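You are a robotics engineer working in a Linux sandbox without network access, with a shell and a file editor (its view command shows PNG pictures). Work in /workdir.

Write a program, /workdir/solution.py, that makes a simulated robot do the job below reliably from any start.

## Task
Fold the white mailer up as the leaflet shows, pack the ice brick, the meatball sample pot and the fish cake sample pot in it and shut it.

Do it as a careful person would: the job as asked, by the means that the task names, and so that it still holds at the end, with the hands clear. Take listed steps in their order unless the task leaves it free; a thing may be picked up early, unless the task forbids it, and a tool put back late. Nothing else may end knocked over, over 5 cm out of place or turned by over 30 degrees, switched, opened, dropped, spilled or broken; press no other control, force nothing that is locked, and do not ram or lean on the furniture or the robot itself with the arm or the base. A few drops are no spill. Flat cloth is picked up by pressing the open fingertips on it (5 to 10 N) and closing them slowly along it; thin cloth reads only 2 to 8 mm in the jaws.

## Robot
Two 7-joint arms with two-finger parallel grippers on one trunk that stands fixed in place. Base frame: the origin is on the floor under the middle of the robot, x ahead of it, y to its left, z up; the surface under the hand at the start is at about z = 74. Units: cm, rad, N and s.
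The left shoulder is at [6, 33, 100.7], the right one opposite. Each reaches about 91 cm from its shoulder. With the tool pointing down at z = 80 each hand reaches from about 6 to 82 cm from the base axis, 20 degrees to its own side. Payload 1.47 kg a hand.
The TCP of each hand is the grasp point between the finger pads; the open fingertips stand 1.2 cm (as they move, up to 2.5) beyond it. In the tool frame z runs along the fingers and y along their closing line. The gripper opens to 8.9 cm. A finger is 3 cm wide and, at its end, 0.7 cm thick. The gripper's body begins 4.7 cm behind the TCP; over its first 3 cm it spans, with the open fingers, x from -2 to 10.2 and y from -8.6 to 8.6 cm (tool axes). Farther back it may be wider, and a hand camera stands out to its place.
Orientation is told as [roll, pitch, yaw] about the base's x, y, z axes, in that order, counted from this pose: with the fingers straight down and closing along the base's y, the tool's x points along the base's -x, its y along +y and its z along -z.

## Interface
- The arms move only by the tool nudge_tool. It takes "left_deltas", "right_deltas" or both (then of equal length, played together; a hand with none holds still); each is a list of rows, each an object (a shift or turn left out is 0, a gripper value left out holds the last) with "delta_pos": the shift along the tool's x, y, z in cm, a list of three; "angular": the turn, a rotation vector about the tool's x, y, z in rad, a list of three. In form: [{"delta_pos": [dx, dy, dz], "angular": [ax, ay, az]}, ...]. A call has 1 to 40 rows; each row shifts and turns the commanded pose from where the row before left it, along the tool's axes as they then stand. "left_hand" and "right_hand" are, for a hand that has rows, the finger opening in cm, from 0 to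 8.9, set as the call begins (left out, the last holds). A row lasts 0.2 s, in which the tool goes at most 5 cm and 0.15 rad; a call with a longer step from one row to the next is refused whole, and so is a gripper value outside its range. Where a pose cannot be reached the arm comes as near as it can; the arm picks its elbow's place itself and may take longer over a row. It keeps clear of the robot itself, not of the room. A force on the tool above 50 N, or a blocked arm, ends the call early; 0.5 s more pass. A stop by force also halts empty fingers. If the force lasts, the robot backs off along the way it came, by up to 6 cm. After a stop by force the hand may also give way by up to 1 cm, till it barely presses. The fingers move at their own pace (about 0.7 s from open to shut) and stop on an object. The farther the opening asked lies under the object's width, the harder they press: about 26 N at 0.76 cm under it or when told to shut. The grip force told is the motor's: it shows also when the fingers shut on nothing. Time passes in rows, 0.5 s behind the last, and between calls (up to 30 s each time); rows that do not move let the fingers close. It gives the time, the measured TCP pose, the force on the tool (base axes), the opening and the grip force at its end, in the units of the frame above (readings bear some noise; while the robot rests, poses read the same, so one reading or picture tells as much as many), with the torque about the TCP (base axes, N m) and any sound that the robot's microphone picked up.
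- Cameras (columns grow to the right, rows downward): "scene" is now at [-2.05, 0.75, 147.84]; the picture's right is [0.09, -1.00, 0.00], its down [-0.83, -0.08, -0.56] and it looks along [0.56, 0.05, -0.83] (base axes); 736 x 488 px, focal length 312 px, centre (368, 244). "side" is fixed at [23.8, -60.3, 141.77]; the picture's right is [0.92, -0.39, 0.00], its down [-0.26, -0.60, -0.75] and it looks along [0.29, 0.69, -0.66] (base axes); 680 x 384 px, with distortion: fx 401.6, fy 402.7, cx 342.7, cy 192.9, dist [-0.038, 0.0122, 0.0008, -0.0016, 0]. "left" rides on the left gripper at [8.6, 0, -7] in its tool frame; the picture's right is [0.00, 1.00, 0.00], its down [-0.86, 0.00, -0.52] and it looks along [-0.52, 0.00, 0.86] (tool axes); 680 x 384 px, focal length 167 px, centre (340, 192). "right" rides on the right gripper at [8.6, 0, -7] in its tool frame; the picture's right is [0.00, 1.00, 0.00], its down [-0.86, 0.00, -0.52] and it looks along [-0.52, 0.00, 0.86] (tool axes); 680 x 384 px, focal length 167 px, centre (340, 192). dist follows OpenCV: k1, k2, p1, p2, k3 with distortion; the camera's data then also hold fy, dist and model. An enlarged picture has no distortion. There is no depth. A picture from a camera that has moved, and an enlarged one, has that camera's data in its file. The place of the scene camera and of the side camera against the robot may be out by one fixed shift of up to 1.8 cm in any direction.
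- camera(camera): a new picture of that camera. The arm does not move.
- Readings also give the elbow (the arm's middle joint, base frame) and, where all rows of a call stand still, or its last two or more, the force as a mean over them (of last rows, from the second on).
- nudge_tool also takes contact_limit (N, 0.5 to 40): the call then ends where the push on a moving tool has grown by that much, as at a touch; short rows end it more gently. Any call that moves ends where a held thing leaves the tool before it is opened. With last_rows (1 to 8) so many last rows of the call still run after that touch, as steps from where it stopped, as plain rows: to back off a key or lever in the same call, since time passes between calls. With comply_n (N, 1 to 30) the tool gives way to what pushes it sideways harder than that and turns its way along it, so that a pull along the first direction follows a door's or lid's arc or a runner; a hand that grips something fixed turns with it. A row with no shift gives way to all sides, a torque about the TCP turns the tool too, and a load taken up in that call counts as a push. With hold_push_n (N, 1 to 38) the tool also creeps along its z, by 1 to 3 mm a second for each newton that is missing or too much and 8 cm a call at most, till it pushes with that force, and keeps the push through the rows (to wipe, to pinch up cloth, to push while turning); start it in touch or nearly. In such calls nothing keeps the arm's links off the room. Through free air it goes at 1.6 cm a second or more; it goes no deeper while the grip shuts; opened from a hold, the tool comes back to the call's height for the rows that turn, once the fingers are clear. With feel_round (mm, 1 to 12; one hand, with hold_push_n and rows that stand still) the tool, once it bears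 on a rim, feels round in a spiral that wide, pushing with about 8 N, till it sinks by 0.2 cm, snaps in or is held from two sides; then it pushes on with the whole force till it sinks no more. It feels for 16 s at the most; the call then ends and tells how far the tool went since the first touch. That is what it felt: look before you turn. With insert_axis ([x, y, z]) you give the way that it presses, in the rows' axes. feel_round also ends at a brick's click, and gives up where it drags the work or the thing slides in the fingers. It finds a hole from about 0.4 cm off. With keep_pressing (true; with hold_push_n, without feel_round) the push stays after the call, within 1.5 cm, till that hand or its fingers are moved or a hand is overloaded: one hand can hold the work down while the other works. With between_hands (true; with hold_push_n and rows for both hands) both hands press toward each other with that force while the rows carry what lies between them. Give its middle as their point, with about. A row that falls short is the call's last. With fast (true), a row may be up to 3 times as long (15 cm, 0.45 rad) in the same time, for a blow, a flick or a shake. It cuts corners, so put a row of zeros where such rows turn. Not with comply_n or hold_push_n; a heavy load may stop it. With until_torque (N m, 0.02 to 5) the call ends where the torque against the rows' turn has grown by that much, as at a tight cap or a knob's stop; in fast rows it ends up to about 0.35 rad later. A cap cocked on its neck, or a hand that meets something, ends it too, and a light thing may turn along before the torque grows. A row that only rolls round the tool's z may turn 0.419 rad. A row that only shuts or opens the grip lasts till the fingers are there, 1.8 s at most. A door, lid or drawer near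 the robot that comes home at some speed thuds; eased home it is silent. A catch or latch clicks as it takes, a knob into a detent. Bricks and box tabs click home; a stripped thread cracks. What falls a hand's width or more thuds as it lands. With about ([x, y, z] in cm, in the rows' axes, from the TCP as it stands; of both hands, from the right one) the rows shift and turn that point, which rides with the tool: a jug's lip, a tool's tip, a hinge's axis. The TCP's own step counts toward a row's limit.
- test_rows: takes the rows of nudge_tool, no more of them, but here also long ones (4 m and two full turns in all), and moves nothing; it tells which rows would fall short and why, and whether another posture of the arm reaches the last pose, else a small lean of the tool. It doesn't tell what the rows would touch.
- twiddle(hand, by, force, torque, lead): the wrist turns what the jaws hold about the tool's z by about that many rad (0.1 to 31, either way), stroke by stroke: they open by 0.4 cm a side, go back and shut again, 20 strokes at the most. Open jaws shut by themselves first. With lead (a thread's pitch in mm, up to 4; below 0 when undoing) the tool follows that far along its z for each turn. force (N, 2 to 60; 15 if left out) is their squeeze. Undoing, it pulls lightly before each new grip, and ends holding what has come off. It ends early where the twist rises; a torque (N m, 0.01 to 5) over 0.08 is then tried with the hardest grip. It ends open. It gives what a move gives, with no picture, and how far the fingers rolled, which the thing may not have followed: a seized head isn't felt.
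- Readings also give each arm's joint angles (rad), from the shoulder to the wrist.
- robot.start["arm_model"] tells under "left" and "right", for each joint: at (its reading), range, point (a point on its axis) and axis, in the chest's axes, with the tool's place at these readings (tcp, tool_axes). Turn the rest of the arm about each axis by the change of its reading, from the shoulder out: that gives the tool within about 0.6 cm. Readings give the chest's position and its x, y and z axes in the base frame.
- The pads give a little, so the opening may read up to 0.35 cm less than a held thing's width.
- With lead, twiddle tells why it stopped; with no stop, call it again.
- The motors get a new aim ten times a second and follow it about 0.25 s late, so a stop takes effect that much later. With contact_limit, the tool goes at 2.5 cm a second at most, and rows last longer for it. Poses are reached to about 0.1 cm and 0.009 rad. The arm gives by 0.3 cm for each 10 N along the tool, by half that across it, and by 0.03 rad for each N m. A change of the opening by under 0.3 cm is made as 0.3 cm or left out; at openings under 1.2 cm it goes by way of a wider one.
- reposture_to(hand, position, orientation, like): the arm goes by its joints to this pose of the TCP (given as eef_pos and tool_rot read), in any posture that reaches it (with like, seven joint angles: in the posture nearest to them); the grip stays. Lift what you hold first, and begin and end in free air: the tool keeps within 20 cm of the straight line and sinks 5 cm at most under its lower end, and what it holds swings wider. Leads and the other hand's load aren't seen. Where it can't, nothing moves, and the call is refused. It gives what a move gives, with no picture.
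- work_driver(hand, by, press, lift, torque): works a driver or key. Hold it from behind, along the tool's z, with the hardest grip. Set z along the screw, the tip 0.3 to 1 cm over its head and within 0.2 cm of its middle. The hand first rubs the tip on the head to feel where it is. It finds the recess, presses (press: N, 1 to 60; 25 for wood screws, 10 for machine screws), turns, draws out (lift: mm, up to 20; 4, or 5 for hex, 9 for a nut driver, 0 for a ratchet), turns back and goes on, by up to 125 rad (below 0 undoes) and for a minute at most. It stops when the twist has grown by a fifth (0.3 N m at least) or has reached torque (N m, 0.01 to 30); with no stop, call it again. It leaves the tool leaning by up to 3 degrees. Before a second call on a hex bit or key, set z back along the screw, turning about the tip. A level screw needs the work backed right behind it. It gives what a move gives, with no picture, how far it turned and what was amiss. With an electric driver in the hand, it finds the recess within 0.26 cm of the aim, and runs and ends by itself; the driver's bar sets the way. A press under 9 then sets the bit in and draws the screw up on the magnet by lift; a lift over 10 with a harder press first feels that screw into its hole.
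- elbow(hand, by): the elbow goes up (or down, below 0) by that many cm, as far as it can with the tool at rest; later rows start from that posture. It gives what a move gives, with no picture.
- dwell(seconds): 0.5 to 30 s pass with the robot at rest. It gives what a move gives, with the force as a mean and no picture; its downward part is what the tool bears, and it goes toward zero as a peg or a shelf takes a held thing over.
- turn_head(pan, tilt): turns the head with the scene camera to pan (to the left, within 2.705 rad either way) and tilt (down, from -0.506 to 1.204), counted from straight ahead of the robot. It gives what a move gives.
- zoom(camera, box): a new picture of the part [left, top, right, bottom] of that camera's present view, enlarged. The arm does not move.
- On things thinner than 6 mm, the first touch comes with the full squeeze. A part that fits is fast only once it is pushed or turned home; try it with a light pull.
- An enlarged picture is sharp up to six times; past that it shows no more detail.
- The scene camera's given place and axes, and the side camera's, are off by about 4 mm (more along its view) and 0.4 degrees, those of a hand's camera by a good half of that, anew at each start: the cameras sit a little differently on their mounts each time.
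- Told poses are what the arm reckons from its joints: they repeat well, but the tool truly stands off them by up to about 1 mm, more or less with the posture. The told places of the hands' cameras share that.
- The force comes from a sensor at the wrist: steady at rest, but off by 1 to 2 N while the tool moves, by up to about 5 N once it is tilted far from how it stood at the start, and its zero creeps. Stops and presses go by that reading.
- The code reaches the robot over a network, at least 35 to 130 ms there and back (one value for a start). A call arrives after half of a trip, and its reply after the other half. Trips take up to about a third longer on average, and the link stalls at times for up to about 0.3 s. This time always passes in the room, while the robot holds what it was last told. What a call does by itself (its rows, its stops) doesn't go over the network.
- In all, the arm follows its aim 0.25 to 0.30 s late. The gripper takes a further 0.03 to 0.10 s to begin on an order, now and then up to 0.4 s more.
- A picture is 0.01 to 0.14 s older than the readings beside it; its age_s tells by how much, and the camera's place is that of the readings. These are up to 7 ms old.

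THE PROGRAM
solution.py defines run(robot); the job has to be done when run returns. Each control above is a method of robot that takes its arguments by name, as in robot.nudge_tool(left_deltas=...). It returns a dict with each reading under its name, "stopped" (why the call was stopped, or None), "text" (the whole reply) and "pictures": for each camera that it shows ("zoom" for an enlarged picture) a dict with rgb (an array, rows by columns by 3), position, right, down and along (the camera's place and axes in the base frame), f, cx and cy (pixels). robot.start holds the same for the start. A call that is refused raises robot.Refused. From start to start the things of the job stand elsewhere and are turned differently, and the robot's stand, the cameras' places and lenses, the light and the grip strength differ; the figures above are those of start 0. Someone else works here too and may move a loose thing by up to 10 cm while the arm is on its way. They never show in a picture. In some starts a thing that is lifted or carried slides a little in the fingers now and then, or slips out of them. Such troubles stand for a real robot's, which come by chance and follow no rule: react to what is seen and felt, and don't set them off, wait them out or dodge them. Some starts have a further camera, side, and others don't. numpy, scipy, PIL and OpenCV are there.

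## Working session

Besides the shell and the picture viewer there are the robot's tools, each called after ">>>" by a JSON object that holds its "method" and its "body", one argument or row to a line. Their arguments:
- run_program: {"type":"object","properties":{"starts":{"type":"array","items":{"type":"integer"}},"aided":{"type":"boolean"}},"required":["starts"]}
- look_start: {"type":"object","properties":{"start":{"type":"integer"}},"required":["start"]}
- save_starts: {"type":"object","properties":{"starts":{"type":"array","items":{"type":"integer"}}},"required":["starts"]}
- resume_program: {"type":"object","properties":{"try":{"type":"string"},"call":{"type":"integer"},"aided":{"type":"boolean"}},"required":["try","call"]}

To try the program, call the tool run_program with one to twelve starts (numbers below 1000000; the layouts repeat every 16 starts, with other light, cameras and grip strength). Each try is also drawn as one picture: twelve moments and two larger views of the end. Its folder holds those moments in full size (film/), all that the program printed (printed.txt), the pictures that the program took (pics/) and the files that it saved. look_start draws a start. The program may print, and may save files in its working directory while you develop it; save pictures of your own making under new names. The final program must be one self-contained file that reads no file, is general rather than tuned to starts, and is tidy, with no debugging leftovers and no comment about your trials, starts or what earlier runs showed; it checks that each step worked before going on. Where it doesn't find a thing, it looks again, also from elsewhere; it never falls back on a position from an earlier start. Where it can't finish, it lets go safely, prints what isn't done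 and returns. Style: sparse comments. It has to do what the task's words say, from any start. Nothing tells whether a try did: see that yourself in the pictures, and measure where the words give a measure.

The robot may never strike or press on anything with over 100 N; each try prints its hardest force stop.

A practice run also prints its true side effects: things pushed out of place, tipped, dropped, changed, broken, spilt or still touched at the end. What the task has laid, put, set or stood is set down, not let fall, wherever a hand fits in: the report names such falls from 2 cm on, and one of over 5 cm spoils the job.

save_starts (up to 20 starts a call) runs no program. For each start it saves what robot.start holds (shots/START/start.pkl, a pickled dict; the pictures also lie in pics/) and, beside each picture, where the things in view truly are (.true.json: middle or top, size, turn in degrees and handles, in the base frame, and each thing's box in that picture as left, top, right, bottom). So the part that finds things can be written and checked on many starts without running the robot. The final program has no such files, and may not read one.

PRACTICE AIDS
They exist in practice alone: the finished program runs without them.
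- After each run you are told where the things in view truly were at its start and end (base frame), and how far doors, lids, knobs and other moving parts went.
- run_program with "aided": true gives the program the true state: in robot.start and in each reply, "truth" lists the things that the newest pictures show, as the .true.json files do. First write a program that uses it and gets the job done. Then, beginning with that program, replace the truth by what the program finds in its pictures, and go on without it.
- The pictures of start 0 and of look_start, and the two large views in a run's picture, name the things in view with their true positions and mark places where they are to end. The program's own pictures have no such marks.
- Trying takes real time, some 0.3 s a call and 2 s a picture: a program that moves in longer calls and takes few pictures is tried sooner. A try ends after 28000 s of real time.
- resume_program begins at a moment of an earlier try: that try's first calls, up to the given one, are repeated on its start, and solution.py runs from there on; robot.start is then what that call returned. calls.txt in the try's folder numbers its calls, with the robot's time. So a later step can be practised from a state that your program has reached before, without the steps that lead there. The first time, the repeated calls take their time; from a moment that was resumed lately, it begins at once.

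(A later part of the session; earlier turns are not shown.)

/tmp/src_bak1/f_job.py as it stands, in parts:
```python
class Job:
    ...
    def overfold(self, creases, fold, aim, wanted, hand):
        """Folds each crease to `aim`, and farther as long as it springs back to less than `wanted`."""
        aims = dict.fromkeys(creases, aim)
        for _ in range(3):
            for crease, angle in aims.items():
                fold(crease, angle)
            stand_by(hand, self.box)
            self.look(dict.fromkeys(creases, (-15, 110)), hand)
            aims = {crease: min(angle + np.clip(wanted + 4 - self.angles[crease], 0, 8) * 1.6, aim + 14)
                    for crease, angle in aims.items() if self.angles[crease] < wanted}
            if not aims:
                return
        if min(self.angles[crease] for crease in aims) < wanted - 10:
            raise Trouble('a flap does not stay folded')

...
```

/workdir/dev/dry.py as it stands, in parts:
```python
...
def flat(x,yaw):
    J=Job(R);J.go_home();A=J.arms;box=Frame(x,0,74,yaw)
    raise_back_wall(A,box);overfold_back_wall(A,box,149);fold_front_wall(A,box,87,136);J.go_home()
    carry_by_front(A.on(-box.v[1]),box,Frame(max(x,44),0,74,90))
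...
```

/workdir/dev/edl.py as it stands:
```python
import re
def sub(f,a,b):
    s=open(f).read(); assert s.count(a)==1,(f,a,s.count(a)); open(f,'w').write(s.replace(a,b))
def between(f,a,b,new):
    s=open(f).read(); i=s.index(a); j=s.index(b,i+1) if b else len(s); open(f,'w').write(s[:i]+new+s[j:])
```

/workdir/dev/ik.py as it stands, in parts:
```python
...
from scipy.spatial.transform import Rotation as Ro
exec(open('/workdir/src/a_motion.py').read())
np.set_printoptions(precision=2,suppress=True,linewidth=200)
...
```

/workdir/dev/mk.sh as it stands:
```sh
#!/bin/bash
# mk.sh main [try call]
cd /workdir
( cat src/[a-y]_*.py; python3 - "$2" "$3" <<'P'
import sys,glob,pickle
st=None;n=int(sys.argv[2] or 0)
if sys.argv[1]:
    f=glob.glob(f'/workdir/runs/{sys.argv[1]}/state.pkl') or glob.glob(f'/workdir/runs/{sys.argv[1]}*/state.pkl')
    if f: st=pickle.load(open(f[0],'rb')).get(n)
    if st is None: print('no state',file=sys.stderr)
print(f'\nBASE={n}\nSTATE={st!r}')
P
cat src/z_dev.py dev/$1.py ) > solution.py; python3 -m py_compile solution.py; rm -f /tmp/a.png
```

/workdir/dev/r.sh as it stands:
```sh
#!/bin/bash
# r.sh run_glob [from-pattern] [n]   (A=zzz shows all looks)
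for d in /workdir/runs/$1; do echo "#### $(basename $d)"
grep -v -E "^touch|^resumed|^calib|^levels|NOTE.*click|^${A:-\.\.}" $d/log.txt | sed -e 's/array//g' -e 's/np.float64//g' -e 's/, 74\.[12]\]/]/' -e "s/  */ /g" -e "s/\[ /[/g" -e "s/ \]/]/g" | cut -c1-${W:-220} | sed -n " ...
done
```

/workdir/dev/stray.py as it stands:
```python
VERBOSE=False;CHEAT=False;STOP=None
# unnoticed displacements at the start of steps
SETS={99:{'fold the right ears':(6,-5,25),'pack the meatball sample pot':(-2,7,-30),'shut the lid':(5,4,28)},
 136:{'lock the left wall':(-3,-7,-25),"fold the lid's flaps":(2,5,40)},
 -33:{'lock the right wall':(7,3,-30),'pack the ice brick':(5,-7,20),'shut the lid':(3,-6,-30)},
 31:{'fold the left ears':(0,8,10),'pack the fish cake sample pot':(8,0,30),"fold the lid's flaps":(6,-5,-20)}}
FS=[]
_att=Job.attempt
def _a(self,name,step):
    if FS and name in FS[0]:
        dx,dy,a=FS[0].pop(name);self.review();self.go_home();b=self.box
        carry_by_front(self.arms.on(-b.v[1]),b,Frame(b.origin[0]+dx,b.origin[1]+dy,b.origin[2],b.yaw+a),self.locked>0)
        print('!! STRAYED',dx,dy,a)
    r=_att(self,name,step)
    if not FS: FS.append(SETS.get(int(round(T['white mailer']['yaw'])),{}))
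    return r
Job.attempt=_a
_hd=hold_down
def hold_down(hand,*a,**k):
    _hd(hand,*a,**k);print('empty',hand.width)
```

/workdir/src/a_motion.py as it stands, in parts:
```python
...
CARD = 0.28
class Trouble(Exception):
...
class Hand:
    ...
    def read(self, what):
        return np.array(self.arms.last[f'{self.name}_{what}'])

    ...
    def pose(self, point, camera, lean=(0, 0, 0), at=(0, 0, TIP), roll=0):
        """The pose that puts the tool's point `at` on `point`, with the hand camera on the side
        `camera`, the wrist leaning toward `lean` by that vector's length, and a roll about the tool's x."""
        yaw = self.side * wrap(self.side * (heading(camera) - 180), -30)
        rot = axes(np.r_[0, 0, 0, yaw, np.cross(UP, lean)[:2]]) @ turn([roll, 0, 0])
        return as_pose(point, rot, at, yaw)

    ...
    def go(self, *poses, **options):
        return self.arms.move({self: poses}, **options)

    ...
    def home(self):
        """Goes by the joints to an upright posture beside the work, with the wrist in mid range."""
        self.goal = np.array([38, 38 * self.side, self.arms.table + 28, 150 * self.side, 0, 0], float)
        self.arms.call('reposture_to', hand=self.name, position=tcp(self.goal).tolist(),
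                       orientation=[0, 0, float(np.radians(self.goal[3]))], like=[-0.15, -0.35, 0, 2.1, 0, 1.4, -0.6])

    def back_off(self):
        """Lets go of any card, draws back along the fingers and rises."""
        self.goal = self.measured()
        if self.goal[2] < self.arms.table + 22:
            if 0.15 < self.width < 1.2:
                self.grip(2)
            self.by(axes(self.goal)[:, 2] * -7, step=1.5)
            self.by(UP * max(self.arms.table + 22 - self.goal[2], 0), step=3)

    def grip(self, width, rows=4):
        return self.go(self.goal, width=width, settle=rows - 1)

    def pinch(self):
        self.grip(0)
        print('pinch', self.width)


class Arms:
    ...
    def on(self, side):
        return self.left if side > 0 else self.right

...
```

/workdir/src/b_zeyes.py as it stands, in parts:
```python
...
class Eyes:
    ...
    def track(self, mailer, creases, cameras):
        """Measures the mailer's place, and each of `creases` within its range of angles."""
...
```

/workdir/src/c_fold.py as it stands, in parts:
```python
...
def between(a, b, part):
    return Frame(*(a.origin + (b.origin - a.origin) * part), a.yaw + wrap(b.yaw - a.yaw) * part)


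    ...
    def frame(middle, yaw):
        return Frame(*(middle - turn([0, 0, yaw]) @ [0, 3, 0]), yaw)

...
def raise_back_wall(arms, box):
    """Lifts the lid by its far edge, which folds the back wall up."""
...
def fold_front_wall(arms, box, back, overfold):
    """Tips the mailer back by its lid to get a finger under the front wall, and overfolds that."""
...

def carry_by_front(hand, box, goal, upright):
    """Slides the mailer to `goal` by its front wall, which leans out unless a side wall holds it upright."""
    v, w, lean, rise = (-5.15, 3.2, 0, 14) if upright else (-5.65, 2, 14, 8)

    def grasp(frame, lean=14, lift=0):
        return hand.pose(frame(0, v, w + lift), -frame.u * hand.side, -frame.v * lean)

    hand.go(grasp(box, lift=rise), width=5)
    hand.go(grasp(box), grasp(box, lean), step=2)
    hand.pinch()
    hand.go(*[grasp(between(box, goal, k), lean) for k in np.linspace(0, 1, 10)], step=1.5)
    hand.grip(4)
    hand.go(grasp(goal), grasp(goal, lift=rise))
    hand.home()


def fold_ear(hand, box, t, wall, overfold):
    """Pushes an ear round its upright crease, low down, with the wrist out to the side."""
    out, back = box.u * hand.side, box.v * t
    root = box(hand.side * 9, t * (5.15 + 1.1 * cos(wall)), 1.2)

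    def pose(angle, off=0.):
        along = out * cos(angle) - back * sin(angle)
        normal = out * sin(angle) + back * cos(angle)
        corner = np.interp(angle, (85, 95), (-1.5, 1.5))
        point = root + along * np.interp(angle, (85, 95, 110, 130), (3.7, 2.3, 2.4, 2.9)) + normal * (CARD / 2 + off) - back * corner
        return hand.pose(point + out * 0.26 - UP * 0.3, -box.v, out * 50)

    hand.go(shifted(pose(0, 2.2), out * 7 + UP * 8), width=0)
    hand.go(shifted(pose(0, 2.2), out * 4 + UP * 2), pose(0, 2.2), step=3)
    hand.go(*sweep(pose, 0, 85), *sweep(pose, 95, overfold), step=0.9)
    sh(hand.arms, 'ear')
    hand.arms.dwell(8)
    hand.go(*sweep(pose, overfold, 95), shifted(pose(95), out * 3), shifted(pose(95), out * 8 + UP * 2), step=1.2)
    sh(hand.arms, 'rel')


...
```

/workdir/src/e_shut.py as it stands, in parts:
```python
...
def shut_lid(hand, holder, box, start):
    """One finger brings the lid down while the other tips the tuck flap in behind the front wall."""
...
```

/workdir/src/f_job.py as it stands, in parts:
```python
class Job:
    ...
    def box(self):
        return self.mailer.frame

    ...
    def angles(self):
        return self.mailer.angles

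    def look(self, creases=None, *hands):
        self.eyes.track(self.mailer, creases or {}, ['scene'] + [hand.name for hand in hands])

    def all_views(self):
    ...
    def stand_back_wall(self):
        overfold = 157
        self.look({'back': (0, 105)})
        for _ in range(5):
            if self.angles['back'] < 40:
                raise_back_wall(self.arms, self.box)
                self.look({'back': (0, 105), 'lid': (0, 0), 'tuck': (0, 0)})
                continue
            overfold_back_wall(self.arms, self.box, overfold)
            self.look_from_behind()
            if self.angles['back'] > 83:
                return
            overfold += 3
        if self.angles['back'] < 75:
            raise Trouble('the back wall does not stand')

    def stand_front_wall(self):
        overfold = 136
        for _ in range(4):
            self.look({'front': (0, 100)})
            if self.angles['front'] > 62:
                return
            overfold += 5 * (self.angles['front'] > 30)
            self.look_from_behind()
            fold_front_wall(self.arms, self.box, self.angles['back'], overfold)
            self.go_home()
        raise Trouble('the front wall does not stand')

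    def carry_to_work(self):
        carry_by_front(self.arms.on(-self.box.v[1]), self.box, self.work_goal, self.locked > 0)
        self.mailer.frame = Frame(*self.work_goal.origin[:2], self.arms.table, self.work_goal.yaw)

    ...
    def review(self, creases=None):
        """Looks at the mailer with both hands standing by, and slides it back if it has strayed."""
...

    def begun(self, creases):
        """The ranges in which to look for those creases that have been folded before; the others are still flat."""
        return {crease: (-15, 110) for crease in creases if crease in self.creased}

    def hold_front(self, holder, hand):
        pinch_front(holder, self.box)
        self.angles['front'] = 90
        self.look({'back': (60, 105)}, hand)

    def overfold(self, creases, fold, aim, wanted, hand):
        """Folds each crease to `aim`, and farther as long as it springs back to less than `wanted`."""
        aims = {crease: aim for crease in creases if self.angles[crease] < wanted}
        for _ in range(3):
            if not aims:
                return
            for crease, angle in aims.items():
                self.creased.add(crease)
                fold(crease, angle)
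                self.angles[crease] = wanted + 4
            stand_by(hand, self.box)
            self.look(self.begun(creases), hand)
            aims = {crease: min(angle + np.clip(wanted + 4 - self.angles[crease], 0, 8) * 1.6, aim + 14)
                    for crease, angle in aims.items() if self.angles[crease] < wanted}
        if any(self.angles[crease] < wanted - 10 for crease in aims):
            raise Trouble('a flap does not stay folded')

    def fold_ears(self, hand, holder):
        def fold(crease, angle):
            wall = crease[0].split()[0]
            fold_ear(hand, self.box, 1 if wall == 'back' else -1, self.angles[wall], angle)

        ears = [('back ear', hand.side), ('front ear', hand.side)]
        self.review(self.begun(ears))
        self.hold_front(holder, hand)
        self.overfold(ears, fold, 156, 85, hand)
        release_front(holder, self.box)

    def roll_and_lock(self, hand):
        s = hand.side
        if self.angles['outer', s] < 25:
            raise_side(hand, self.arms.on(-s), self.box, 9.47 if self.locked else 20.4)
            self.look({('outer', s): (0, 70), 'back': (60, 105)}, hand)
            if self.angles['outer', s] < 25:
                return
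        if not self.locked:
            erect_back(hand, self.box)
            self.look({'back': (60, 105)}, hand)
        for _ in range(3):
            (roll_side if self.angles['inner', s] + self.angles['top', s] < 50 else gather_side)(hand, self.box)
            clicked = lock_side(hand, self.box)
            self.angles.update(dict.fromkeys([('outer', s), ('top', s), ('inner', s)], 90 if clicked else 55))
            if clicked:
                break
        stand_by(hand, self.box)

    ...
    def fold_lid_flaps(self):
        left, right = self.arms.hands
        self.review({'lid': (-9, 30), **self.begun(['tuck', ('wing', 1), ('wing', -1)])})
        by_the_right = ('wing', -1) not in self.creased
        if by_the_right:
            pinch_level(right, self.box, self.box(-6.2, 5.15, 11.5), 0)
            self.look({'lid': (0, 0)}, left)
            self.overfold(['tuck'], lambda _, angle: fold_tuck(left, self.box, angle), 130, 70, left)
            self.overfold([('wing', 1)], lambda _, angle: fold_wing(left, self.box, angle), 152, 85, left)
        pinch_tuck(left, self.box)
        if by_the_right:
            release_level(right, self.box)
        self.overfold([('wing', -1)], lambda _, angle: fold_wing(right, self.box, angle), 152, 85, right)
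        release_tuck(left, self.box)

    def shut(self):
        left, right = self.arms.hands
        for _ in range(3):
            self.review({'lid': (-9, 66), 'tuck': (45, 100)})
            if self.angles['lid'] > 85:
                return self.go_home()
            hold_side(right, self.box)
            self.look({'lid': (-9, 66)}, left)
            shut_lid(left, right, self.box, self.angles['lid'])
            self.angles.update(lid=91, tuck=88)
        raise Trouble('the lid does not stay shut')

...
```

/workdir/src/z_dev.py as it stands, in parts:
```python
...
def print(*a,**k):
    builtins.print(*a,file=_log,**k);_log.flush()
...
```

>>> {"method": "run_program", "body": {
  "starts": [2000,2017,2018,2022],
  "aided": true
}}

```text
start 2000: the program ran to its end; ended at 1023 s after 584 calls; force stops 0; side effects: none; picture: runs/088_start2000/film.png
truly, at the start (base frame, cm): white mailer middle [52.0, 7.2, 74.1], turned 99.0 degrees; ice brick middle [47.2, -28.3, 75.0], turned 64.0 degrees; white mailer inside top [51.6, 7.1, 74.3], turned 99.0 degrees; meatball sample pot middle [39.6, 48.1, 75.1], turned -134.0 degrees; fish cake sample pot middle [42.9, 34.1, 75.1], turned 141.0 degrees; white mailer right inner wall middle [49.3, 24.8, 74.1], turned to 0.0 degrees (shut 90.0, open 0.0); white mailer left lid wing middle [38.2, -5.2, 74.1], turned to 0.0 degrees (shut 90.0, open 0.0); white mailer right wall top middle [49.8, 22.0, 74.1], turned to -0.0 degrees (shut 90.0, open 0.0); white mailer left back ear middle [46.2, -5.1, 74.1], turned to 0.0 degrees (shut 90.0, open 0.0); white mailer lid middle [36.8, 4.8, 74.1], turned to -0.0 degrees (shut 90.0, open 0.0); white mailer right outer wall middle [50.2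, 19.0, 74.1], turned to -0.0 degrees (shut 90.0, open 0.0); white mailer back wall middle [44.3, 6.0, 74.1], turned to -0.0 degrees (shut 90.0, open 0.0); white mailer tuck flap middle [29.6, 3.7, 74.1], turned to -0.0 degrees (shut 90.0, open 0.0); white mailer left outer wall middle [53.9, -4.7, 74.1], turned to -0.0 degrees (shut 90.0, open 0.0); white mailer right front ear middle [57.9, 19.4, 74.1], turned to -0.0 degrees (shut 90.0, open 0.0); white mailer left wall top middle [54.3, -7.7, 74.1], turned to -0.0 degrees (shut 90.0, open 0.0)
truly, at the end (base frame, cm): white mailer middle [46.4, 0.0, 74.1], turned 88.0 degrees; ice brick middle [45.7, -4.1, 75.3], turned 88.0 degrees; white mailer inside top [46.0, 0.0, 74.3], turned 88.0 degrees; meatball sample pot middle [43.9, 2.1, 75.4], turned -148.0 degrees; fish cake sample pot middle [48.0, 4.1, 75.4], turned 138.0 degrees; white mailer left wall top middle [46.0, -9.0, 79.5], turned to 89.7 degrees (shut 90.0, open 0.0); white mailer right wall top middle [46.7, 9.0, 79.5], turned to 88.8 degrees (shut 90.0, open 0.0); white mailer right back ear middle [43.8, 9.1, 76.6], turned to 89.4 degrees (shut 90.0, open 0.0); white mailer left outer wall middle [46.0, -9.4, 76.8], turned to 89.5 degrees (shut 90.0, open 0.0); white mailer left back ear middle [43.2, -8.9, 76.6], turned to 89.4 degrees (shut 90.0, open 0.0); white mailer right outer wall middle [46.7, 9.3, 76.8], turned to 89.5 degrees (shut 90.0, open 0.0); white mailer left inner wall middle [46.1, -8.7, 76.9], turned to 89.5 degrees (shut 90.0, open 0.0); white mailer right inner wall middle [46.7, 8.6, 76.9], turned to 90.4 degrees (shut 90.0, open 0.0); white mailer left lid wing middle [46.0, -8.1, 77.3], turned to 94.5 degrees (shut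 90.0, open 0.0); white mailer right lid wing middle [46.6, 8.1, 77.3], turned to 92.7 degrees (shut 90.0, open 0.0); white mailer left front ear middle [49.0, -9.1, 76.7], turned to 89.4 degrees (shut 90.0, open 0.0)
truly, parts that move: white mailer right inner wall turns from 90 (shut) to 0 (open) degrees: 0 at the start, 0 to 108.9 on the way, 90.4 at the end; white mailer left lid wing turns from 90 (shut) to 0 (open) degrees: 0 at the start, -0.5 to 159.1 on the way, 94.5 at the end; white mailer right wall top turns from 90 (shut) to 0 (open) degrees: -0 at the start, -0 to 99.3 on the way, 88.8 at the end; white mailer left back ear turns from 90 (shut) to 0 (open) degrees: 0 at the start, -26.7 to 153.2 on the way, 89.4 at the end; white mailer lid turns from 90 (shut) to 0 (open) degrees: -0 at the start, -0.2 to 91.2 on the way, 91.2 at the end; white mailer right outer wall turns from 90 (shut) to 0 (open) degrees: -0 at the start, -0 to 90.5 on the way, 89.5 at the end; white mailer back wall turns from 90 (shut) to 0 (open) degrees: -0 at the start, -0 to 147.4 on the way, 91.4 at the end; white mailer tuck flap turns from 90 (shut) to 0 (open) degrees: -0 at the start, -0.2 to 124.9 on the way, 88.3 at the end

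start 2017: the program ran to its end; ended at 604 s after 315 calls; force stops 0; side effects: none; picture: runs/088_start2017/film.png
truly, at the start (base frame, cm): white mailer middle [64.6, 7.7, 74.1], turned 136.0 degrees; ice brick middle [64.8, -22.5, 75.0], turned 145.0 degrees; white mailer inside top [64.3, 7.4, 74.3], turned 136.0 degrees; meatball sample pot middle [61.4, 36.9, 75.1], turned 132.0 degrees; fish cake sample pot middle [57.6, 28.7, 75.1], turned 109.0 degrees; white mailer right inner wall middle [51.7, 20.1, 74.1], turned to 0.0 degrees (shut 90.0, open 0.0); white mailer right wall top middle [53.8, 18.1, 74.1], turned to -0.0 degrees (shut 90.0, open 0.0); white mailer tuck flap middle [48.8, -8.7, 74.1], turned to -0.0 degrees (shut 90.0, open 0.0); white mailer right front ear middle [61.8, 21.0, 74.1], turned to -0.0 degrees (shut 90.0, open 0.0); white mailer right outer wall middle [56.0, 16.0, 74.1], turned to -0.0 degrees (shut 90.0, open 0.0); white mailer lid middle [53.9, -3.4, 74.1], turned to -0.0 degrees (shut 90.0, open 0.0); white mailer right lid wing middle [46.6, 3.5, 74.1], turned to 0.0 degrees (shut 90.0, open 0.0); white mailer left lid wing middle [61.1, -10.5, 74.1], turned to 0.0 degrees (shut 90.0, open 0.0); white mailer right back ear middle [51.2, 10.0, 74.1], turned to 0.0 degrees (shut 90.0, open 0.0); white mailer back wall middle [59.2, 2.1, 74.1], turned to -0.0 degrees (shut 90.0, open 0.0); white mailer left back ear middle [67.4, -5.6, 74.1], turned to 0.0 degrees (shut 90.0, open 0.0)
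truly, at the end (base frame, cm): white mailer middle [49.7, -7.0, 74.1], turned 65.0 degrees; ice brick middle [64.0, -44.0, 75.0], turned -90.0 degrees; white mailer inside top [49.4, -6.9, 74.3], turned 65.0 degrees; meatball sample pot middle [60.1, 45.0, 75.1], turned 102.0 degrees; fish cake sample pot middle [49.0, 44.1, 75.1], turned 109.0 degrees; white mailer tuck flap middle [44.9, -4.8, 91.7], turned to 0.4 degrees (shut 90.0, open 0.0); white mailer lid middle [44.9, -4.8, 84.4], turned to 1.2 degrees (shut 90.0, open 0.0); white mailer front wall middle [54.4, -9.2, 76.8], turned to 90.1 degrees (shut 90.0, open 0.0); white mailer left wall top middle [46.0, -15.2, 79.4], turned to 90.8 degrees (shut 90.0, open 0.0); white mailer right lid wing middle [49.1, 4.4, 84.5], turned to 0.3 degrees (shut 90.0, open 0.0); white mailer left lid wing middle [40.7, -14.0, 84.5], turned to 0.1 degrees (shut 90.0, open 0.0); white mailer right front ear middle [56.1, -0.1, 76.7], turned to 90.0 degrees (shut 90.0, open 0.0); white mailer left front ear middle [48.6, -16.5, 76.7], turned to 89.4 degrees (shut 90.0, open 0.0); white mailer left inner wall middle [46.1, -14.9, 76.9], turned to 88.4 degrees (shut 90.0, open 0.0); white mailer back wall middle [45.0, -4.9, 76.8], turned to 88.6 degrees (shut 90.0, open 0.0); white mailer left outer wall middle [45.8, -15.5, 76.8], turned to 89.5 degrees (shut 90.0, open 0.0)
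truly, parts that move: white mailer right inner wall turns from 90 (shut) to 0 (open) degrees: 0 at the start, 0 to 0 on the way, -0 at the end; white mailer right wall top turns from 90 (shut) to 0 (open) degrees: -0 at the start, -0 to -0 on the way, -0 at the end; white mailer tuck flap turns from 90 (shut) to 0 (open) degrees: -0 at the start, -0 to 2.7 on the way, 0.4 at the end; white mailer right front ear turns from 90 (shut) to 0 (open) degrees: -0 at the start, -0 to 153.5 on the way, 90 at the end; white mailer right outer wall turns from 90 (shut) to 0 (open) degrees: -0 at the start, -0 to 3.7 on the way, 0.8 at the end; white mailer lid turns from 90 (shut) to 0 (open) degrees: -0 at the start, -0 to 7.7 on the way, 1.2 at the end; white mailer right lid wing turns from 90 (shut) to 0 (open) degrees: 0 at the start, 0 to 0.4 on the way, 0.3 at the end; white mailer left lid wing turns from 90 (shut) to 0 (open) degrees: 0 at the start, 0 to 0.2 on the way, 0.1 at the end

start 2018: the program ran to its end; ended at 1042 s after 608 calls; force stops 0; side effects: none; picture: runs/088_start2018/film.png
truly, at the start (base frame, cm): white mailer middle [58.2, 0.5, 74.1], turned -33.0 degrees; ice brick middle [46.6, -21.0, 75.0], turned -139.0 degrees; white mailer inside top [58.5, 0.8, 74.3], turned -33.0 degrees; meatball sample pot middle [57.6, 32.4, 75.1], turned 135.0 degrees; fish cake sample pot middle [39.6, 27.7, 75.1], turned -141.0 degrees; white mailer left back ear middle [53.1, 13.0, 74.1], turned to 0.0 degrees (shut 90.0, open 0.0); white mailer left lid wing middle [58.3, 19.0, 74.1], turned to 0.0 degrees (shut 90.0, open 0.0); white mailer left inner wall middle [43.3, 10.3, 74.1], turned to -0.0 degrees (shut 90.0,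 open 0.0); white mailer front wall middle [54.0, -6.0, 74.1], turned to 0.0 degrees (shut 90.0, open 0.0); white mailer left wall top middle [45.7, 8.7, 74.1], turned to -0.0 degrees (shut 90.0, open 0.0); white mailer left outer wall middle [48.2, 7.1, 74.1], turned to -0.0 degrees (shut 90.0, open 0.0); white mailer left front ear middle [44.7, 0.2, 74.1], turned to -0.0 degrees (shut 90.0, open 0.0); white mailer right front ear middle [63.4, -12.1, 74.1], turned to -0.0 degrees (shut 90.0, open 0.0); white mailer right outer wall middle [68.3, -6.1, 74.1], turned to -0.0 degrees (shut 90.0, open 0.0); white mailer lid middle [66.8, 13.4, 74.1], turned to -0.0 degrees (shut 90.0, open 0.0); white mailer back wall middle [62.6, 7.0, 74.1], turned to -0.0 degrees (shut 90.0, open 0.0)
truly, at the end (base frame, cm): white mailer middle [46.6, 0.1, 74.1], turned 88.0 degrees; ice brick middle [46.5, -4.1, 75.3], turned -91.0 degrees; white mailer inside top [46.2, 0.1, 74.3], turned 88.0 degrees; meatball sample pot middle [44.1, 2.0, 75.4], turned 165.0 degrees; fish cake sample pot middle [48.1, 4.2, 75.4], turned -143.0 degrees; white mailer right wall top middle [46.9, 9.1, 79.5], turned to 88.6 degrees (shut 90.0, open 0.0); white mailer left wall top middle [46.3, -8.9, 79.5], turned to 87.6 degrees (shut 90.0, open 0.0); white mailer right back ear middle [44.0, 9.2, 76.6], turned to 89.4 degrees (shut 90.0, open 0.0); white mailer right outer wall middle [46.9, 9.5, 76.8], turned to 89.5 degrees (shut 90.0, open 0.0); white mailer left back ear middle [43.5, -8.8, 76.6], turned to 89.4 degrees (shut 90.0, open 0.0); white mailer left outer wall middle [46.3, -9.2, 76.8], turned to 89.5 degrees (shut 90.0, open 0.0); white mailer right inner wall middle [46.9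, 8.7, 76.9], turned to 90.7 degrees (shut 90.0, open 0.0); white mailer right lid wing middle [46.8, 8.3, 77.3], turned to 89.0 degrees (shut 90.0, open 0.0); white mailer left inner wall middle [46.4, -8.5, 76.9], turned to 91.6 degrees (shut 90.0, open 0.0); white mailer left lid wing middle [46.3, -7.9, 77.3], turned to 95.7 degrees (shut 90.0, open 0.0); white mailer left front ear middle [49.3, -9.0, 76.7], turned to 89.4 degrees (shut 90.0, open 0.0)
truly, parts that move: white mailer left back ear turns from 90 (shut) to 0 (open) degrees: 0 at the start, -27.8 to 156.9 on the way, 89.4 at the end; white mailer left lid wing turns from 90 (shut) to 0 (open) degrees: 0 at the start, -0.7 to 161.1 on the way, 95.7 at the end; white mailer left inner wall turns from 90 (shut) to 0 (open) degrees: -0 at the start, -0 to 108.6 on the way, 91.6 at the end; white mailer front wall turns from 90 (shut) to 0 (open) degrees: 0 at the start, 0 to 129.3 on the way, 89 at the end; white mailer left wall top turns from 90 (shut) to 0 (open) degrees: -0 at the start, -0 to 99.2 on the way, 87.6 at the end; white mailer left outer wall turns from 90 (shut) to 0 (open) degrees: -0 at the start, -0 to 90.5 on the way, 89.5 at the end; white mailer left front ear turns from 90 (shut) to 0 (open) degrees: -0 at the start, -0 to 152.8 on the way, 89.4 at the end; white mailer right front ear turns from 90 (shut) to 0 (open) degrees: -0 at the start, -0.1 to 151.4 on the way, 89.4 at the end

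start 2022: the program ran to its end; ended at 1037 s after 601 calls; force stops 0; side effects: none; picture: runs/088_start2022/film.png
truly, at the start (base frame, cm): white mailer middle [51.9, 0.0, 74.1], turned 31.0 degrees; ice brick middle [56.1, -29.4, 75.0], turned -104.0 degrees; white mailer inside top [51.7, 0.3, 74.3], turned 31.0 degrees; meatball sample pot middle [57.2, 32.9, 75.1], turned 94.0 degrees; fish cake sample pot middle [60.9, 25.2, 75.1], turned 167.0 degrees; white mailer tuck flap middle [40.1, 19.4, 74.1], turned to -0.0 degrees (shut 90.0, open 0.0); white mailer lid middle [43.9, 13.2, 74.1], turned to -0.0 degrees (shut 90.0, open 0.0); white mailer left front ear middle [46.3, -12.4, 74.1], turned to -0.0 degrees (shut 90.0, open 0.0); white mailer right lid wing middle [52.5, 18.5, 74.1], turned to 0.0 degrees (shut 90.0, open 0.0); white mailer left inner wall middle [36.7, -9.4, 74.1], turned to -0.0 degrees (shut 90.0, open 0.0); white mailer left wall top middle [39.1, -7.8, 74.1], turned to -0.0 degrees (shut 90.0, open 0.0); white mailer left outer wall middle [41.7, -6.3, 74.1], turned to -0.0 degrees (shut 90.0, open 0.0); white mailer left lid wing middle [35.2, 7.9, 74.1], turned to 0.0 degrees (shut 90.0, open 0.0); white mailer back wall middle [47.8, 6.6, 74.1], turned to -0.0 degrees (shut 90.0, open 0.0); white mailer right back ear middle [57.5, 12.4, 74.1], turned to 0.0 degrees (shut 90.0, open 0.0); white mailer front wall middle [56.0, -6.7, 74.1], turned to 0.0 degrees (shut 90.0, open 0.0)
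truly, at the end (base frame, cm): white mailer middle [46.3, 0.2, 74.1], turned 89.0 degrees; ice brick middle [45.8, -4.3, 75.3], turned -91.0 degrees; white mailer inside top [45.9, 0.2, 74.3], turned 89.0 degrees; meatball sample pot middle [43.7, 2.0, 75.4], turned -134.0 degrees; fish cake sample pot middle [47.7, 4.2, 75.4], turned 166.0 degrees; white mailer right wall top middle [46.5, 9.2, 79.5], turned to 87.9 degrees (shut 90.0, open 0.0); white mailer left wall top middle [46.1, -8.8, 79.4], turned to 93.5 degrees (shut 90.0, open 0.0); white mailer right back ear middle [43.6, 9.3, 76.6], turned to 89.4 degrees (shut 90.0, open 0.0); white mailer right outer wall middle [46.5, 9.6, 76.8], turned to 89.5 degrees (shut 90.0, open 0.0); white mailer left back ear middle [43.2, -8.7, 76.6], turned to 89.4 degrees (shut 90.0, open 0.0); white mailer left outer wall middle [46.1, -9.2, 76.8], turned to 89.5 degrees (shut 90.0, open 0.0); white mailer right inner wall middle [46.5, 8.8, 76.9], turned to 91.4 degrees (shut 90.0, open 0.0); white mailer right lid wing middle [46.4, 8.3, 77.3], turned to 94.3 degrees (shut 90.0, open 0.0); white mailer left inner wall middle [46.1, -8.4, 76.8], turned to 85.7 degrees (shut 90.0, open 0.0); white mailer left lid wing middle [46.0, -7.8, 77.3], turned to 96.9 degrees (shut 90.0, open 0.0); white mailer right front ear middle [49.4, 9.1, 76.7], turned to 89.4 degrees (shut 90.0, open 0.0)
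truly, parts that move: white mailer tuck flap turns from 90 (shut) to 0 (open) degrees: -0 at the start, -0 to 127.9 on the way, 88.3 at the end; white mailer lid turns from 90 (shut) to 0 (open) degrees: -0 at the start, -0.3 to 91.2 on the way, 91.2 at the end; white mailer left front ear turns from 90 (shut) to 0 (open) degrees: -0 at the start, -0 to 155.7 on the way, 89.4 at the end; white mailer right lid wing turns from 90 (shut) to 0 (open) degrees: 0 at the start, 0 to 158.8 on the way, 94.3 at the end; white mailer left inner wall turns from 90 (shut) to 0 (open) degrees: -0 at the start, -0 to 108.2 on the way, 85.7 at the end; white mailer left wall top turns from 90 (shut) to 0 (open) degrees: -0 at the start, -0 to 99.2 on the way, 93.5 at the end; white mailer left outer wall turns from 90 (shut) to 0 (open) degrees: -0 at the start, -0 to 90.5 on the way, 89.5 at the end; white mailer left lid wing turns from 90 (shut) to 0 (open) degrees: 0 at the start, -0.7 to 163 on the way, 96.9 at the end
```

```bash
cd /workdir; for d in runs/088_*; do echo $d; grep -E "^(pinch|empty)" $d/log.txt | awk '{a[$1]=a[$1]" "$2} END{for(k in a)print k,a[k]}'; done; dev/r.sh '088*' | grep -v -E "^(pinch|empty|park|edge|packed)" | cut -c1-200 | head -120
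```

```text
runs/088_start2000
pinch  0.27 0.27 0.27 0.27 0.27 0.27 0.27 0.27 0.27 0.27 0.27 0.27 0.27 0.27
empty  0.0 0.0 0.0 0.0
runs/088_start2017
pinch  0.28 0.28 0.28 0.28 0.28 0.28
empty  0.0 0.0 0.0
runs/088_start2018
pinch  0.28 0.28 0.28 0.28 0.28 0.28 0.28 0.28 0.28 0.28 0.28 0.33 0.28 0.28
empty  0.0 0.0 0.0 0.0
runs/088_start2022
pinch  0.28 0.28 0.28 0.28 0.28 0.28 0.28 0.28 0.28 0.28 0.28 0.28 0.28 0.32
empty  0.0 0.0 0.0 0.0
#### 088_start2000
== things:0 
== make_room:8 
== blank_out:36 back_wall:92 
== front_wall:123 
== mailer:148 
== left_ears:157 
== right_ears:187 
!! STRAYED 6 -5 25
!! 210 look [52.22 -5.05] 115.2 q=0.65 err [0.12 0.05] 0.2 BW=77(78)[24/36] FW=76(76?)[65/108] 
== right_wall:248 
!! 309 look [46.11 0.12] 90.2 q=0.66 err [0.01 0.02] 0.2 BW=88(88?)[23/52] FW=90(90?)[115/128] LOW=89(90)[11/46] LIW=82(90)[11/22] 
== left_wall:309 
!! 365 look [46.32 0.26] 90.9 q=0.65 err [0.12 0.06] -0.1 BW=88(89?)[34/52] FW=91(90?)[100/128] ROW=90(90)[19/43] RIW=81(90)[15/22] 
== ice_brick:365 
== sample_pot:387 
!! STRAYED -2 7 -30
!! 410 look [44.29 6.98] 60.6 q=0.59 err [0.09 0.08] 0.6 
429 STOP stopped in row 8 (left hand): the held thing left the tool; the commanded pose is now the measured o
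The meatball sample pot slipped out of the fingers.
== sample_pot:449 
== lid_flaps:471 
== lid:516 
!! STRAYED 5 4 28
!! 539 look [50.98 4.27] 118.3 q=0.62 err [-0.02 0.07] 0.3 lid=-2(1)[12/21] TF=75(74)[79/121] 
DONE 1022.6
#### 088_start2017
== things:0 
== make_room:8 
== blank_out:58 back_wall:117 
== front_wall:147 
== mailer:173 
== left_ears:182 
== right_ears:211 
== right_wall:240 
!! 244 look [52.66 -0.05] 90.0 q=0.54 err [-0.04 0.05] -0.0 BW=78(79?)[29/52] FW=78(76?)[26/26] LOW=-5(0)[26/41] LIW=16(-0)[51/92] 
!! 303 look [52.6 0.04] 89.9 q=0.64 err [-0.2 0.04] -0.1 BW=88(88?)[36/52] FW=90(90?)[103/128] LOW=88(90)[19/51] LIW=84(88)[16/22] 
== left_wall:303 
315 SING left 0.2 [0.65 1.16 0.21 0.37 -0.12 1.85 -1.27]
TROUBLE a move ended early: left hand out of reach, approached as far as the arm can: row 6 (row 6: the arm is stretched; short by 2.4 cm and 0.0 rad)
#### 088_start2018
== things:0 
== make_room:8 
== blank_out:46 
!! 47 look [58.35 0.05] 326.6 q=0.99 err [0.15 -0.45] -0.4 
!! 57 look [44.29 0.66] 351.8 q=0.99 err [0.09 -0.34] -0.2 
!! 69 look [44.07 0.2] 356.8 q=0.99 err [0.07 -0.4] -0.2 
!! 84 look [44.11 0.18] 356.8 q=0.99 err [0.11 -0.32] -0.2 
!! 85 look [44.08 0.2] 356.8 q=0.97 err [0.08 -0.3] -0.2 
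== back_wall:106 
== front_wall:136 
== mailer:161 
== left_ears:170 
== right_ears:198 
== right_wall:227 
!! STRAYED 7 3 -30
!! 250 look [52.62 3.] 59.9 q=0.66 err [-0.08 0.] -0.1 BW=77(79)[4/44] FW=77(76?)[78/116] LOW=1(0?)[30/36] LIW=-2(-0)[76/93] 
!! 321 look [45.82 0.19] 90.0 q=0.66 err [-0.18 -0.01] 0.0 BW=88(88?)[19/52] FW=91(90?)[97/128] LOW=88(90)[38/49] LIW=79(92)[13/22] 
== left_wall:321 
!! 377 look [45.51 0.24] 89.8 q=0.64 err [-0.29 0.04] -0.2 BW=89(89?)[43/52] FW=90(90?)[117/122] ROW=94(90)[17/37] RIW=95(91)[10/18] 
== ice_brick:377 
!! STRAYED 5 -7 20
!! 400 look [50.43 -6.81] 110.1 q=0.50 err [-0.07 0.09] 0.1 
419 STOP stopped in row 11 (right hand): the held thing left the tool; the commanded pose is now the measured
The ice brick slipped out of the fingers.
== sample_pot:452 
== sample_pot:473 
== lid_flaps:495 
!! 522 look [45.93 -0.26] 89.2 q=0.61 err [0.13 0.04] -0.8 RLW=85(90)[16/34] 
530 SING right 10.2 [-0.04 0.48 -0.3 2.47 1.31 1.76 -2.98]
!! 537 look [45.49 -0.25] 90.1 q=0.66 err [-0.21 0.05] 0.1 LLW=92(96)[21/34] 
== lid:540 
!! STRAYED 3 -6 -30
!! 563 look [48.23 -6.29] 60.0 q=0.63 err [-0.27 0.01] 0.0 lid=-4(1)[18/22] TF=76(75)[92/117] 
586 STOP stopped in row 3 (left hand): the held thing left the tool; the commanded pose is now the measured o
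DONE 1041.8
#### 088_start2022
== things:0 
== make_room:8 
== blank_out:47 
!! 58 look [46.12 -0.37] 8.3 q=0.99 err [0.22 0.23] 0.3 
!! 69 look [44.84 -0.13] 3.9 q=0.99 err [0.14 0.27] -0.1 
== back_wall:104 
== front_wall:137 
== mailer:162 
== left_ears:171 
!! STRAYED 0 8 10
!! 194 look [46.26 7.94] 100.0 q=0.61 err [-0.04 0.04] -0.0 BW=73(75?)[6/36] FW=76(76)[26/26] 
== right_ears:232 
== right_wall:261 
!! 323 look [46.18 -0.02] 89.9 q=0.62 err [-0.12 0.08] -0.1 BW=87(88?)[19/52] FW=90(90?)[108/128] LOW=88(90)[30/45] LIW=81(90)[10/22] 
== left_wall:323 
!! 327 look [46.17 -0.02] 89.9 q=0.63 err [-0.13 0.08] -0.1 BW=87(88?)[18/52] FW=90(90?)[109/128] ROW=2(1)[33/43] RIW=-4(-0)[82/93] 
!! 381 look [46.22 -0.13] 89.9 q=0.61 err [-0.08 0.07] -0.1 BW=88(89?)[22/52] FW=91(90?)[114/128] ROW=89(90)[27/49] RIW=80(91)[19/22] 
== ice_brick:381 
== sample_pot:403 
== sample_pot:434 
446 SING right 0.2 [0.53 1.09 0.23 0.43 -0.17 1.87 -1.46]
!! STRAYED 8 0 30
!! 457 look [54.08 -0.4] 119.5 q=0.55 err [-0.12 0.1] 0.5 
== lid_flaps:488 
!! STRAYED 6 -5 -20
!! 511 look [51.81 -5.14] 70.2 q=0.50 err [-0.09 -0.04] 0.2 lid=-0(0)[4/8] 
== lid:565 
DONE 1036.8
```

```bash
cd /workdir && for d in runs/088_start2000 runs/088_start2018; do echo $d; grep -B8 -A8 "slipped out" $d/log.txt | sed -e 's/array//g' -e 's/np.float64//g' | cut -c1-230; done; grep -l "slipped out" runs/*/printed.txt runs/*/log.txt | tr '\n' ' '
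```

```text
runs/088_start2000
.. 391 look [46.27 -0.03] 90.3 q=0.66 err [-0.03  0.07] 0.3 
pinch 0.27
!! STRAYED -2 7 -30
!! 410 look [44.29  6.98] 60.6 q=0.59 err [0.09 0.08] 0.6 
pinch 0.27
.. 423 look [46.01 -0.01] 90.6 q=0.66 err [0.01 0.09] 0.6 
.. 425 spot meat (([39.79, 48.16]), 3) ('err', ([0.19, 0.06]), -134.0)
429 STOP stopped in row 8 (left hand): the held thing left the tool; the commanded pose is now the measured o
The meatball sample pot slipped out of the fingers.
.. 432 spot meat (([43.42, 35.09]), -3) ('err', ([ 0.12, -0.11]), -146.0)
.. 434 spot meat (([43.4 , 35.19]), 1) ('err', ([ 0.1 , -0.01]), -146.0)
.. 447 look [46.09 -0.07] 90.3 q=0.87 err [0.09 0.03] 0.3 
.. 448 spot ice  (([45.48, -4.27]), 1) ('err', ([ 0.08, -0.07]), 90.0)
.. 448 spot meat (([43.58,  1.92]), 2) ('err', ([ 0.08, -0.08]), -146.0)
.. 448 spot fish None None
packed [2.   2.51]
== sample_pot 449 784.8
runs/088_start2018
.. 381 look [45.52  0.24] 89.7 q=0.61 err [-0.28  0.04] -0.3 
pinch 0.28
!! STRAYED 5 -7 20
!! 400 look [50.43 -6.81] 110.1 q=0.50 err [-0.07  0.09] 0.1 
pinch 0.28
.. 413 look [45.68 -0.12] 89.9 q=0.63 err [-0.22  0.08] -0.1 
.. 415 spot ice  (([ 63.88, -23.98]), 0) ('err', ([-0.12,  0.02]), -90.0)
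419 STOP stopped in row 11 (right hand): the held thing left the tool; the commanded pose is now the measured
The ice brick slipped out of the fingers.
.. 423 look [46.06 -0.18] 90.0 q=0.72 err [0.16 0.02] -0.0 
.. 424 spot ice  None None
.. 424 spot meat None None
.. 424 spot fish None None
.. 427 spot ice  (([ 48.22, -16.46]), -1) ('err', ([-0.18,  0.04]), -91.0)
touch stopped in row 11 (right hand): the force on the tool changed by as much as was asked; the
.. 435 spot ice  (([ 48.4, -20.3]), 0) ('err', ([-0.1, -0.1]), -91.0)
.. 450 look [46.09 -0.52] 89.7 q=0.65 err [ 0.09 -0.02] -0.3 
runs/084_start2009/printed.txt runs/088_start2000/log.txt runs/088_start2018/log.txt 
```

```bash
cd /workdir && cat > /tmp/e1.py <<'EOF'
exec(open('/workdir/dev/edl.py').read())
f='src/f_job.py'
sub(f,'''        self.eyes.track(self.mailer, creases or {}, ['scene'] + [hand.name for hand in hands])
''','''        """Measures the mailer and these creases, each within its range; one that was never folded is still about flat."""
        ranges = {crease: span if crease in self.creased else (0, 0) for crease, span in (creases or {}).items()}
        self.eyes.track(self.mailer, ranges, ['scene'] + [hand.name for hand in hands])
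''')
between(f,"    def begun(self","    def hold_front(","")
sub(f,"self.look(self.begun(creases), hand)","self.look(dict.fromkeys(creases, (-15, 110)), hand)")
sub(f,"self.review(self.begun(ears))","self.review(dict.fromkeys(ears, (-15, 110)))")
sub(f,"self.review({'lid': (-9, 30), **self.begun(['tuck', ('wing', 1), ('wing', -1)])})","self.review({'lid': (0, 0), 'tuck': (0, 100), ('wing', 1): (0, 110), ('wing', -1): (0, 110)})")
sub(f,"                raise_back_wall(self.arms","                self.creased.add('back')\n                raise_back_wall(self.arms")
sub(f,"            fold_front_wall(self.arms","            self.creased.add('front')\n            fold_front_wall(self.arms")
sub(f,"        if self.angles['outer', s] < 25:\n            raise_side","        if self.angles['outer', s] < 25:\n            self.creased.add(('outer', s))\n            raise_side")
sub(f,"        for _ in range(3):\n            (roll_side","        self.creased.add(('inner', s))\n        for _ in range(3):\n            (roll_side")
sub(f,"            shut_lid(left, right","            self.creased.add('lid')\n            shut_lid(left, right")
f='src/c_fold.py'
between(f,"def carry_by_front(","def fold_ear(",'''def carry_by_front(hand, box, goal, upright):
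    """Slides the mailer to `goal` by its front wall, which leans out unless a side wall holds it upright."""
    v, w, wall = (-5.15, 3.2, 0) if upright else (-5.65, 2, 14)

    def grasp(frame, lean, lift=0):
        return hand.pose(frame(0, v, w + lift), -frame.u * hand.side, -frame.v * lean)

    hand.go(grasp(box, 0, 14), grasp(box, 14, 8), width=5)
    hand.go(grasp(box, 14), grasp(box, wall), step=2)
    hand.pinch()
    hand.go(*[grasp(between(box, goal, k), wall) for k in np.linspace(0, 1, 10)], step=1.5)
    hand.grip(4)
    hand.go(grasp(goal, 14), grasp(goal, 14, 8), grasp(goal, 0, 14))
    hand.home()


''')
sub('src/f_job.py',"self.arms.on(-self.box.v[1]), self.box, self.work_goal,","self.arms.on(self.box(0, -12)[1]), self.box, self.work_goal,")
sub('src/a_motion.py',"        print('pinch', self.width)\n","        if self.width < CARD / 2:\n            raise Trouble('there is no card between the fingers')\n")
sub('src/a_motion.py',"            if 0.15 < self.width < 1.2:","            if CARD / 2 < self.width < 1.2:")
sub('dev/stray.py',"carry_by_front(self.arms.on(-b.v[1])","carry_by_front(self.arms.on(dy or 1)")
EOF
python3 /tmp/e1.py && sed -n '/def look_from_behind/,/def walled/p' src/f_job.py; sed -n '/def fold_lid_flaps/,/def withdraw/p' src/f_job.py
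```

```text
    def look_from_behind(self):
        hand = self.arms.on(self.box.v[1])
        hand.go(hand.pose(self.box(0, 11, 25), self.box.v), settle=2)
        self.look({'back': (0, 105), 'lid': (0, 0), 'tuck': (0, 0)}, hand)

    def stand_back_wall(self):
        overfold = 157
        self.look({'back': (0, 105)})
        for _ in range(5):
            if self.angles['back'] < 40:
                self.creased.add('back')
                raise_back_wall(self.arms, self.box)
                self.look({'back': (0, 105), 'lid': (0, 0), 'tuck': (0, 0)})
                continue
            overfold_back_wall(self.arms, self.box, overfold)
            self.look_from_behind()
            if self.angles['back'] > 83:
                return
            overfold += 3
        if self.angles['back'] < 75:
            raise Trouble('the back wall does not stand')

    def stand_front_wall(self):
        overfold = 136
        for _ in range(4):
            self.look({'front': (0, 100)})
            if self.angles['front'] > 62:
                return
            overfold += 5 * (self.angles['front'] > 30)
            self.look_from_behind()
            self.creased.add('front')
            fold_front_wall(self.arms, self.box, self.angles['back'], overfold)
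            self.go_home()
        raise Trouble('the front wall does not stand')

    def carry_to_work(self):
        carry_by_front(self.arms.on(self.box(0, -12)[1]), self.box, self.work_goal, self.locked > 0)
        self.mailer.frame = Frame(*self.work_goal.origin[:2], self.arms.table, self.work_goal.yaw)

    def turn_to_work(self):
        for _ in range(4):
            self.look({'back': (60, 105), 'front': (50, 100)})
            if self.stands_at(self.work_goal, 3, 8):
                return
            self.carry_to_work()
        raise Trouble('the mailer could not be turned')

    def review(self, creases=None):
        """Looks at the mailer with both hands standing by, and slides it back if it has strayed."""
        walls = {} if self.walled else {'back': (60, 105), 'front': (50, 100)}
        for _ in range(4):
            self.arms.move({hand: [beside(hand, self.box)] for hand in self.arms.hands}, settle=1)
            self.look({**walls, **(creases or {})}, *self.arms.hands)
            if self.stands_at(self.work_goal, 5, 14) or self.angles['lid'] > 15:
                return
            self.go_home()
            self.carry_to_work()
        raise Trouble('the mailer could not be slid back')

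    def hold_front(self, holder, hand):
        pinch_front(holder, self.box)
        self.angles['front'] = 90
        self.look({'back': (60, 105)}, hand)

    def overfold(self, creases, fold, aim, wanted, hand):
        """Folds each crease to `aim`, and farther as long as it springs back to less than `wanted`."""
        aims = {crease: aim for crease in creases if self.angles[crease] < wanted}
        for _ in range(3):
            if not aims:
                return
            for crease, angle in aims.items():
                self.creased.add(crease)
                fold(crease, angle)
                self.angles[crease] = wanted + 4
            stand_by(hand, self.box)
            self.look(dict.fromkeys(creases, (-15, 110)), hand)
            aims = {crease: min(angle + np.clip(wanted + 4 - self.angles[crease], 0, 8) * 1.6, aim + 14)
                    for crease, angle in aims.items() if self.angles[crease] < wanted}
        if any(self.angles[crease] < wanted - 10 for crease in aims):
            raise Trouble('a flap does not stay folded')

    def fold_ears(self, hand, holder):
        def fold(crease, angle):
            wall = crease[0].split()[0]
            fold_ear(hand, self.box, 1 if wall == 'back' else -1, self.angles[wall], angle)

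        ears = [('back ear', hand.side), ('front ear', hand.side)]
        self.review(dict.fromkeys(ears, (-15, 110)))
        self.hold_front(holder, hand)
        self.overfold(ears, fold, 156, 85, hand)
        release_front(holder, self.box)

    def roll_and_lock(self, hand):
        s = hand.side
        if self.angles['outer', s] < 25:
            self.creased.add(('outer', s))
            raise_side(hand, self.arms.on(-s), self.box, 9.47 if self.locked else 20.4)
            self.look({('outer', s): (0, 70), 'back': (60, 105)}, hand)
            if self.angles['outer', s] < 25:
                return
        if not self.locked:
            erect_back(hand, self.box)
            self.look({'back': (60, 105)}, hand)
        self.creased.add(('inner', s))
        for _ in range(3):
            (roll_side if self.angles['inner', s] + self.angles['top', s] < 50 else gather_side)(hand, self.box)
            clicked = lock_side(hand, self.box)
            self.angles.update(dict.fromkeys([('outer', s), ('top', s), ('inner', s)], 90 if clicked else 55))
            if clicked:
                break
        stand_by(hand, self.box)

    def fold_side(self, hand, holder):
        """A side wall springs back unless its tab is in the slot."""
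        s = hand.side
        for _ in range(5):
            self.review({('outer', s): (0, 90), ('inner', s): (0, 100)})
            if self.angles['outer', s] > 80:
                self.angles.update(dict.fromkeys(['front', *[(name, s) for name in ('outer', 'top', 'inner', 'back ear', 'front ear')]], 90))
                self.locked += 1
                return
            self.hold_front(holder, hand)
            self.roll_and_lock(hand)
            release_front(holder, self.box)
        raise Trouble('the side wall does not lock')

    @property
    def walled(self):
    def fold_lid_flaps(self):
        left, right = self.arms.hands
        self.review({'lid': (0, 0), 'tuck': (0, 100), ('wing', 1): (0, 110), ('wing', -1): (0, 110)})
        by_the_right = ('wing', -1) not in self.creased
        if by_the_right:
            pinch_level(right, self.box, self.box(-6.2, 5.15, 11.5), 0)
            self.look({'lid': (0, 0)}, left)
            self.overfold(['tuck'], lambda _, angle: fold_tuck(left, self.box, angle), 130, 70, left)
            self.overfold([('wing', 1)], lambda _, angle: fold_wing(left, self.box, angle), 152, 85, left)
        pinch_tuck(left, self.box)
        if by_the_right:
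            release_level(right, self.box)
        self.overfold([('wing', -1)], lambda _, angle: fold_wing(right, self.box, angle), 152, 85, right)
        release_tuck(left, self.box)

    def shut(self):
        left, right = self.arms.hands
        for _ in range(3):
            self.review({'lid': (-9, 66), 'tuck': (45, 100)})
            if self.angles['lid'] > 85:
                return self.go_home()
            hold_side(right, self.box)
            self.look({'lid': (-9, 66)}, left)
            self.creased.add('lid')
            shut_lid(left, right, self.box, self.angles['lid'])
            self.angles.update(lid=91, tuck=88)
        raise Trouble('the lid does not stay shut')

    def withdraw(self):
```

```bash
cd /workdir && sed -i '/^_hd=hold_down/,$d' dev/stray.py && dev/mk.sh stray
```

```text
(no output)
```

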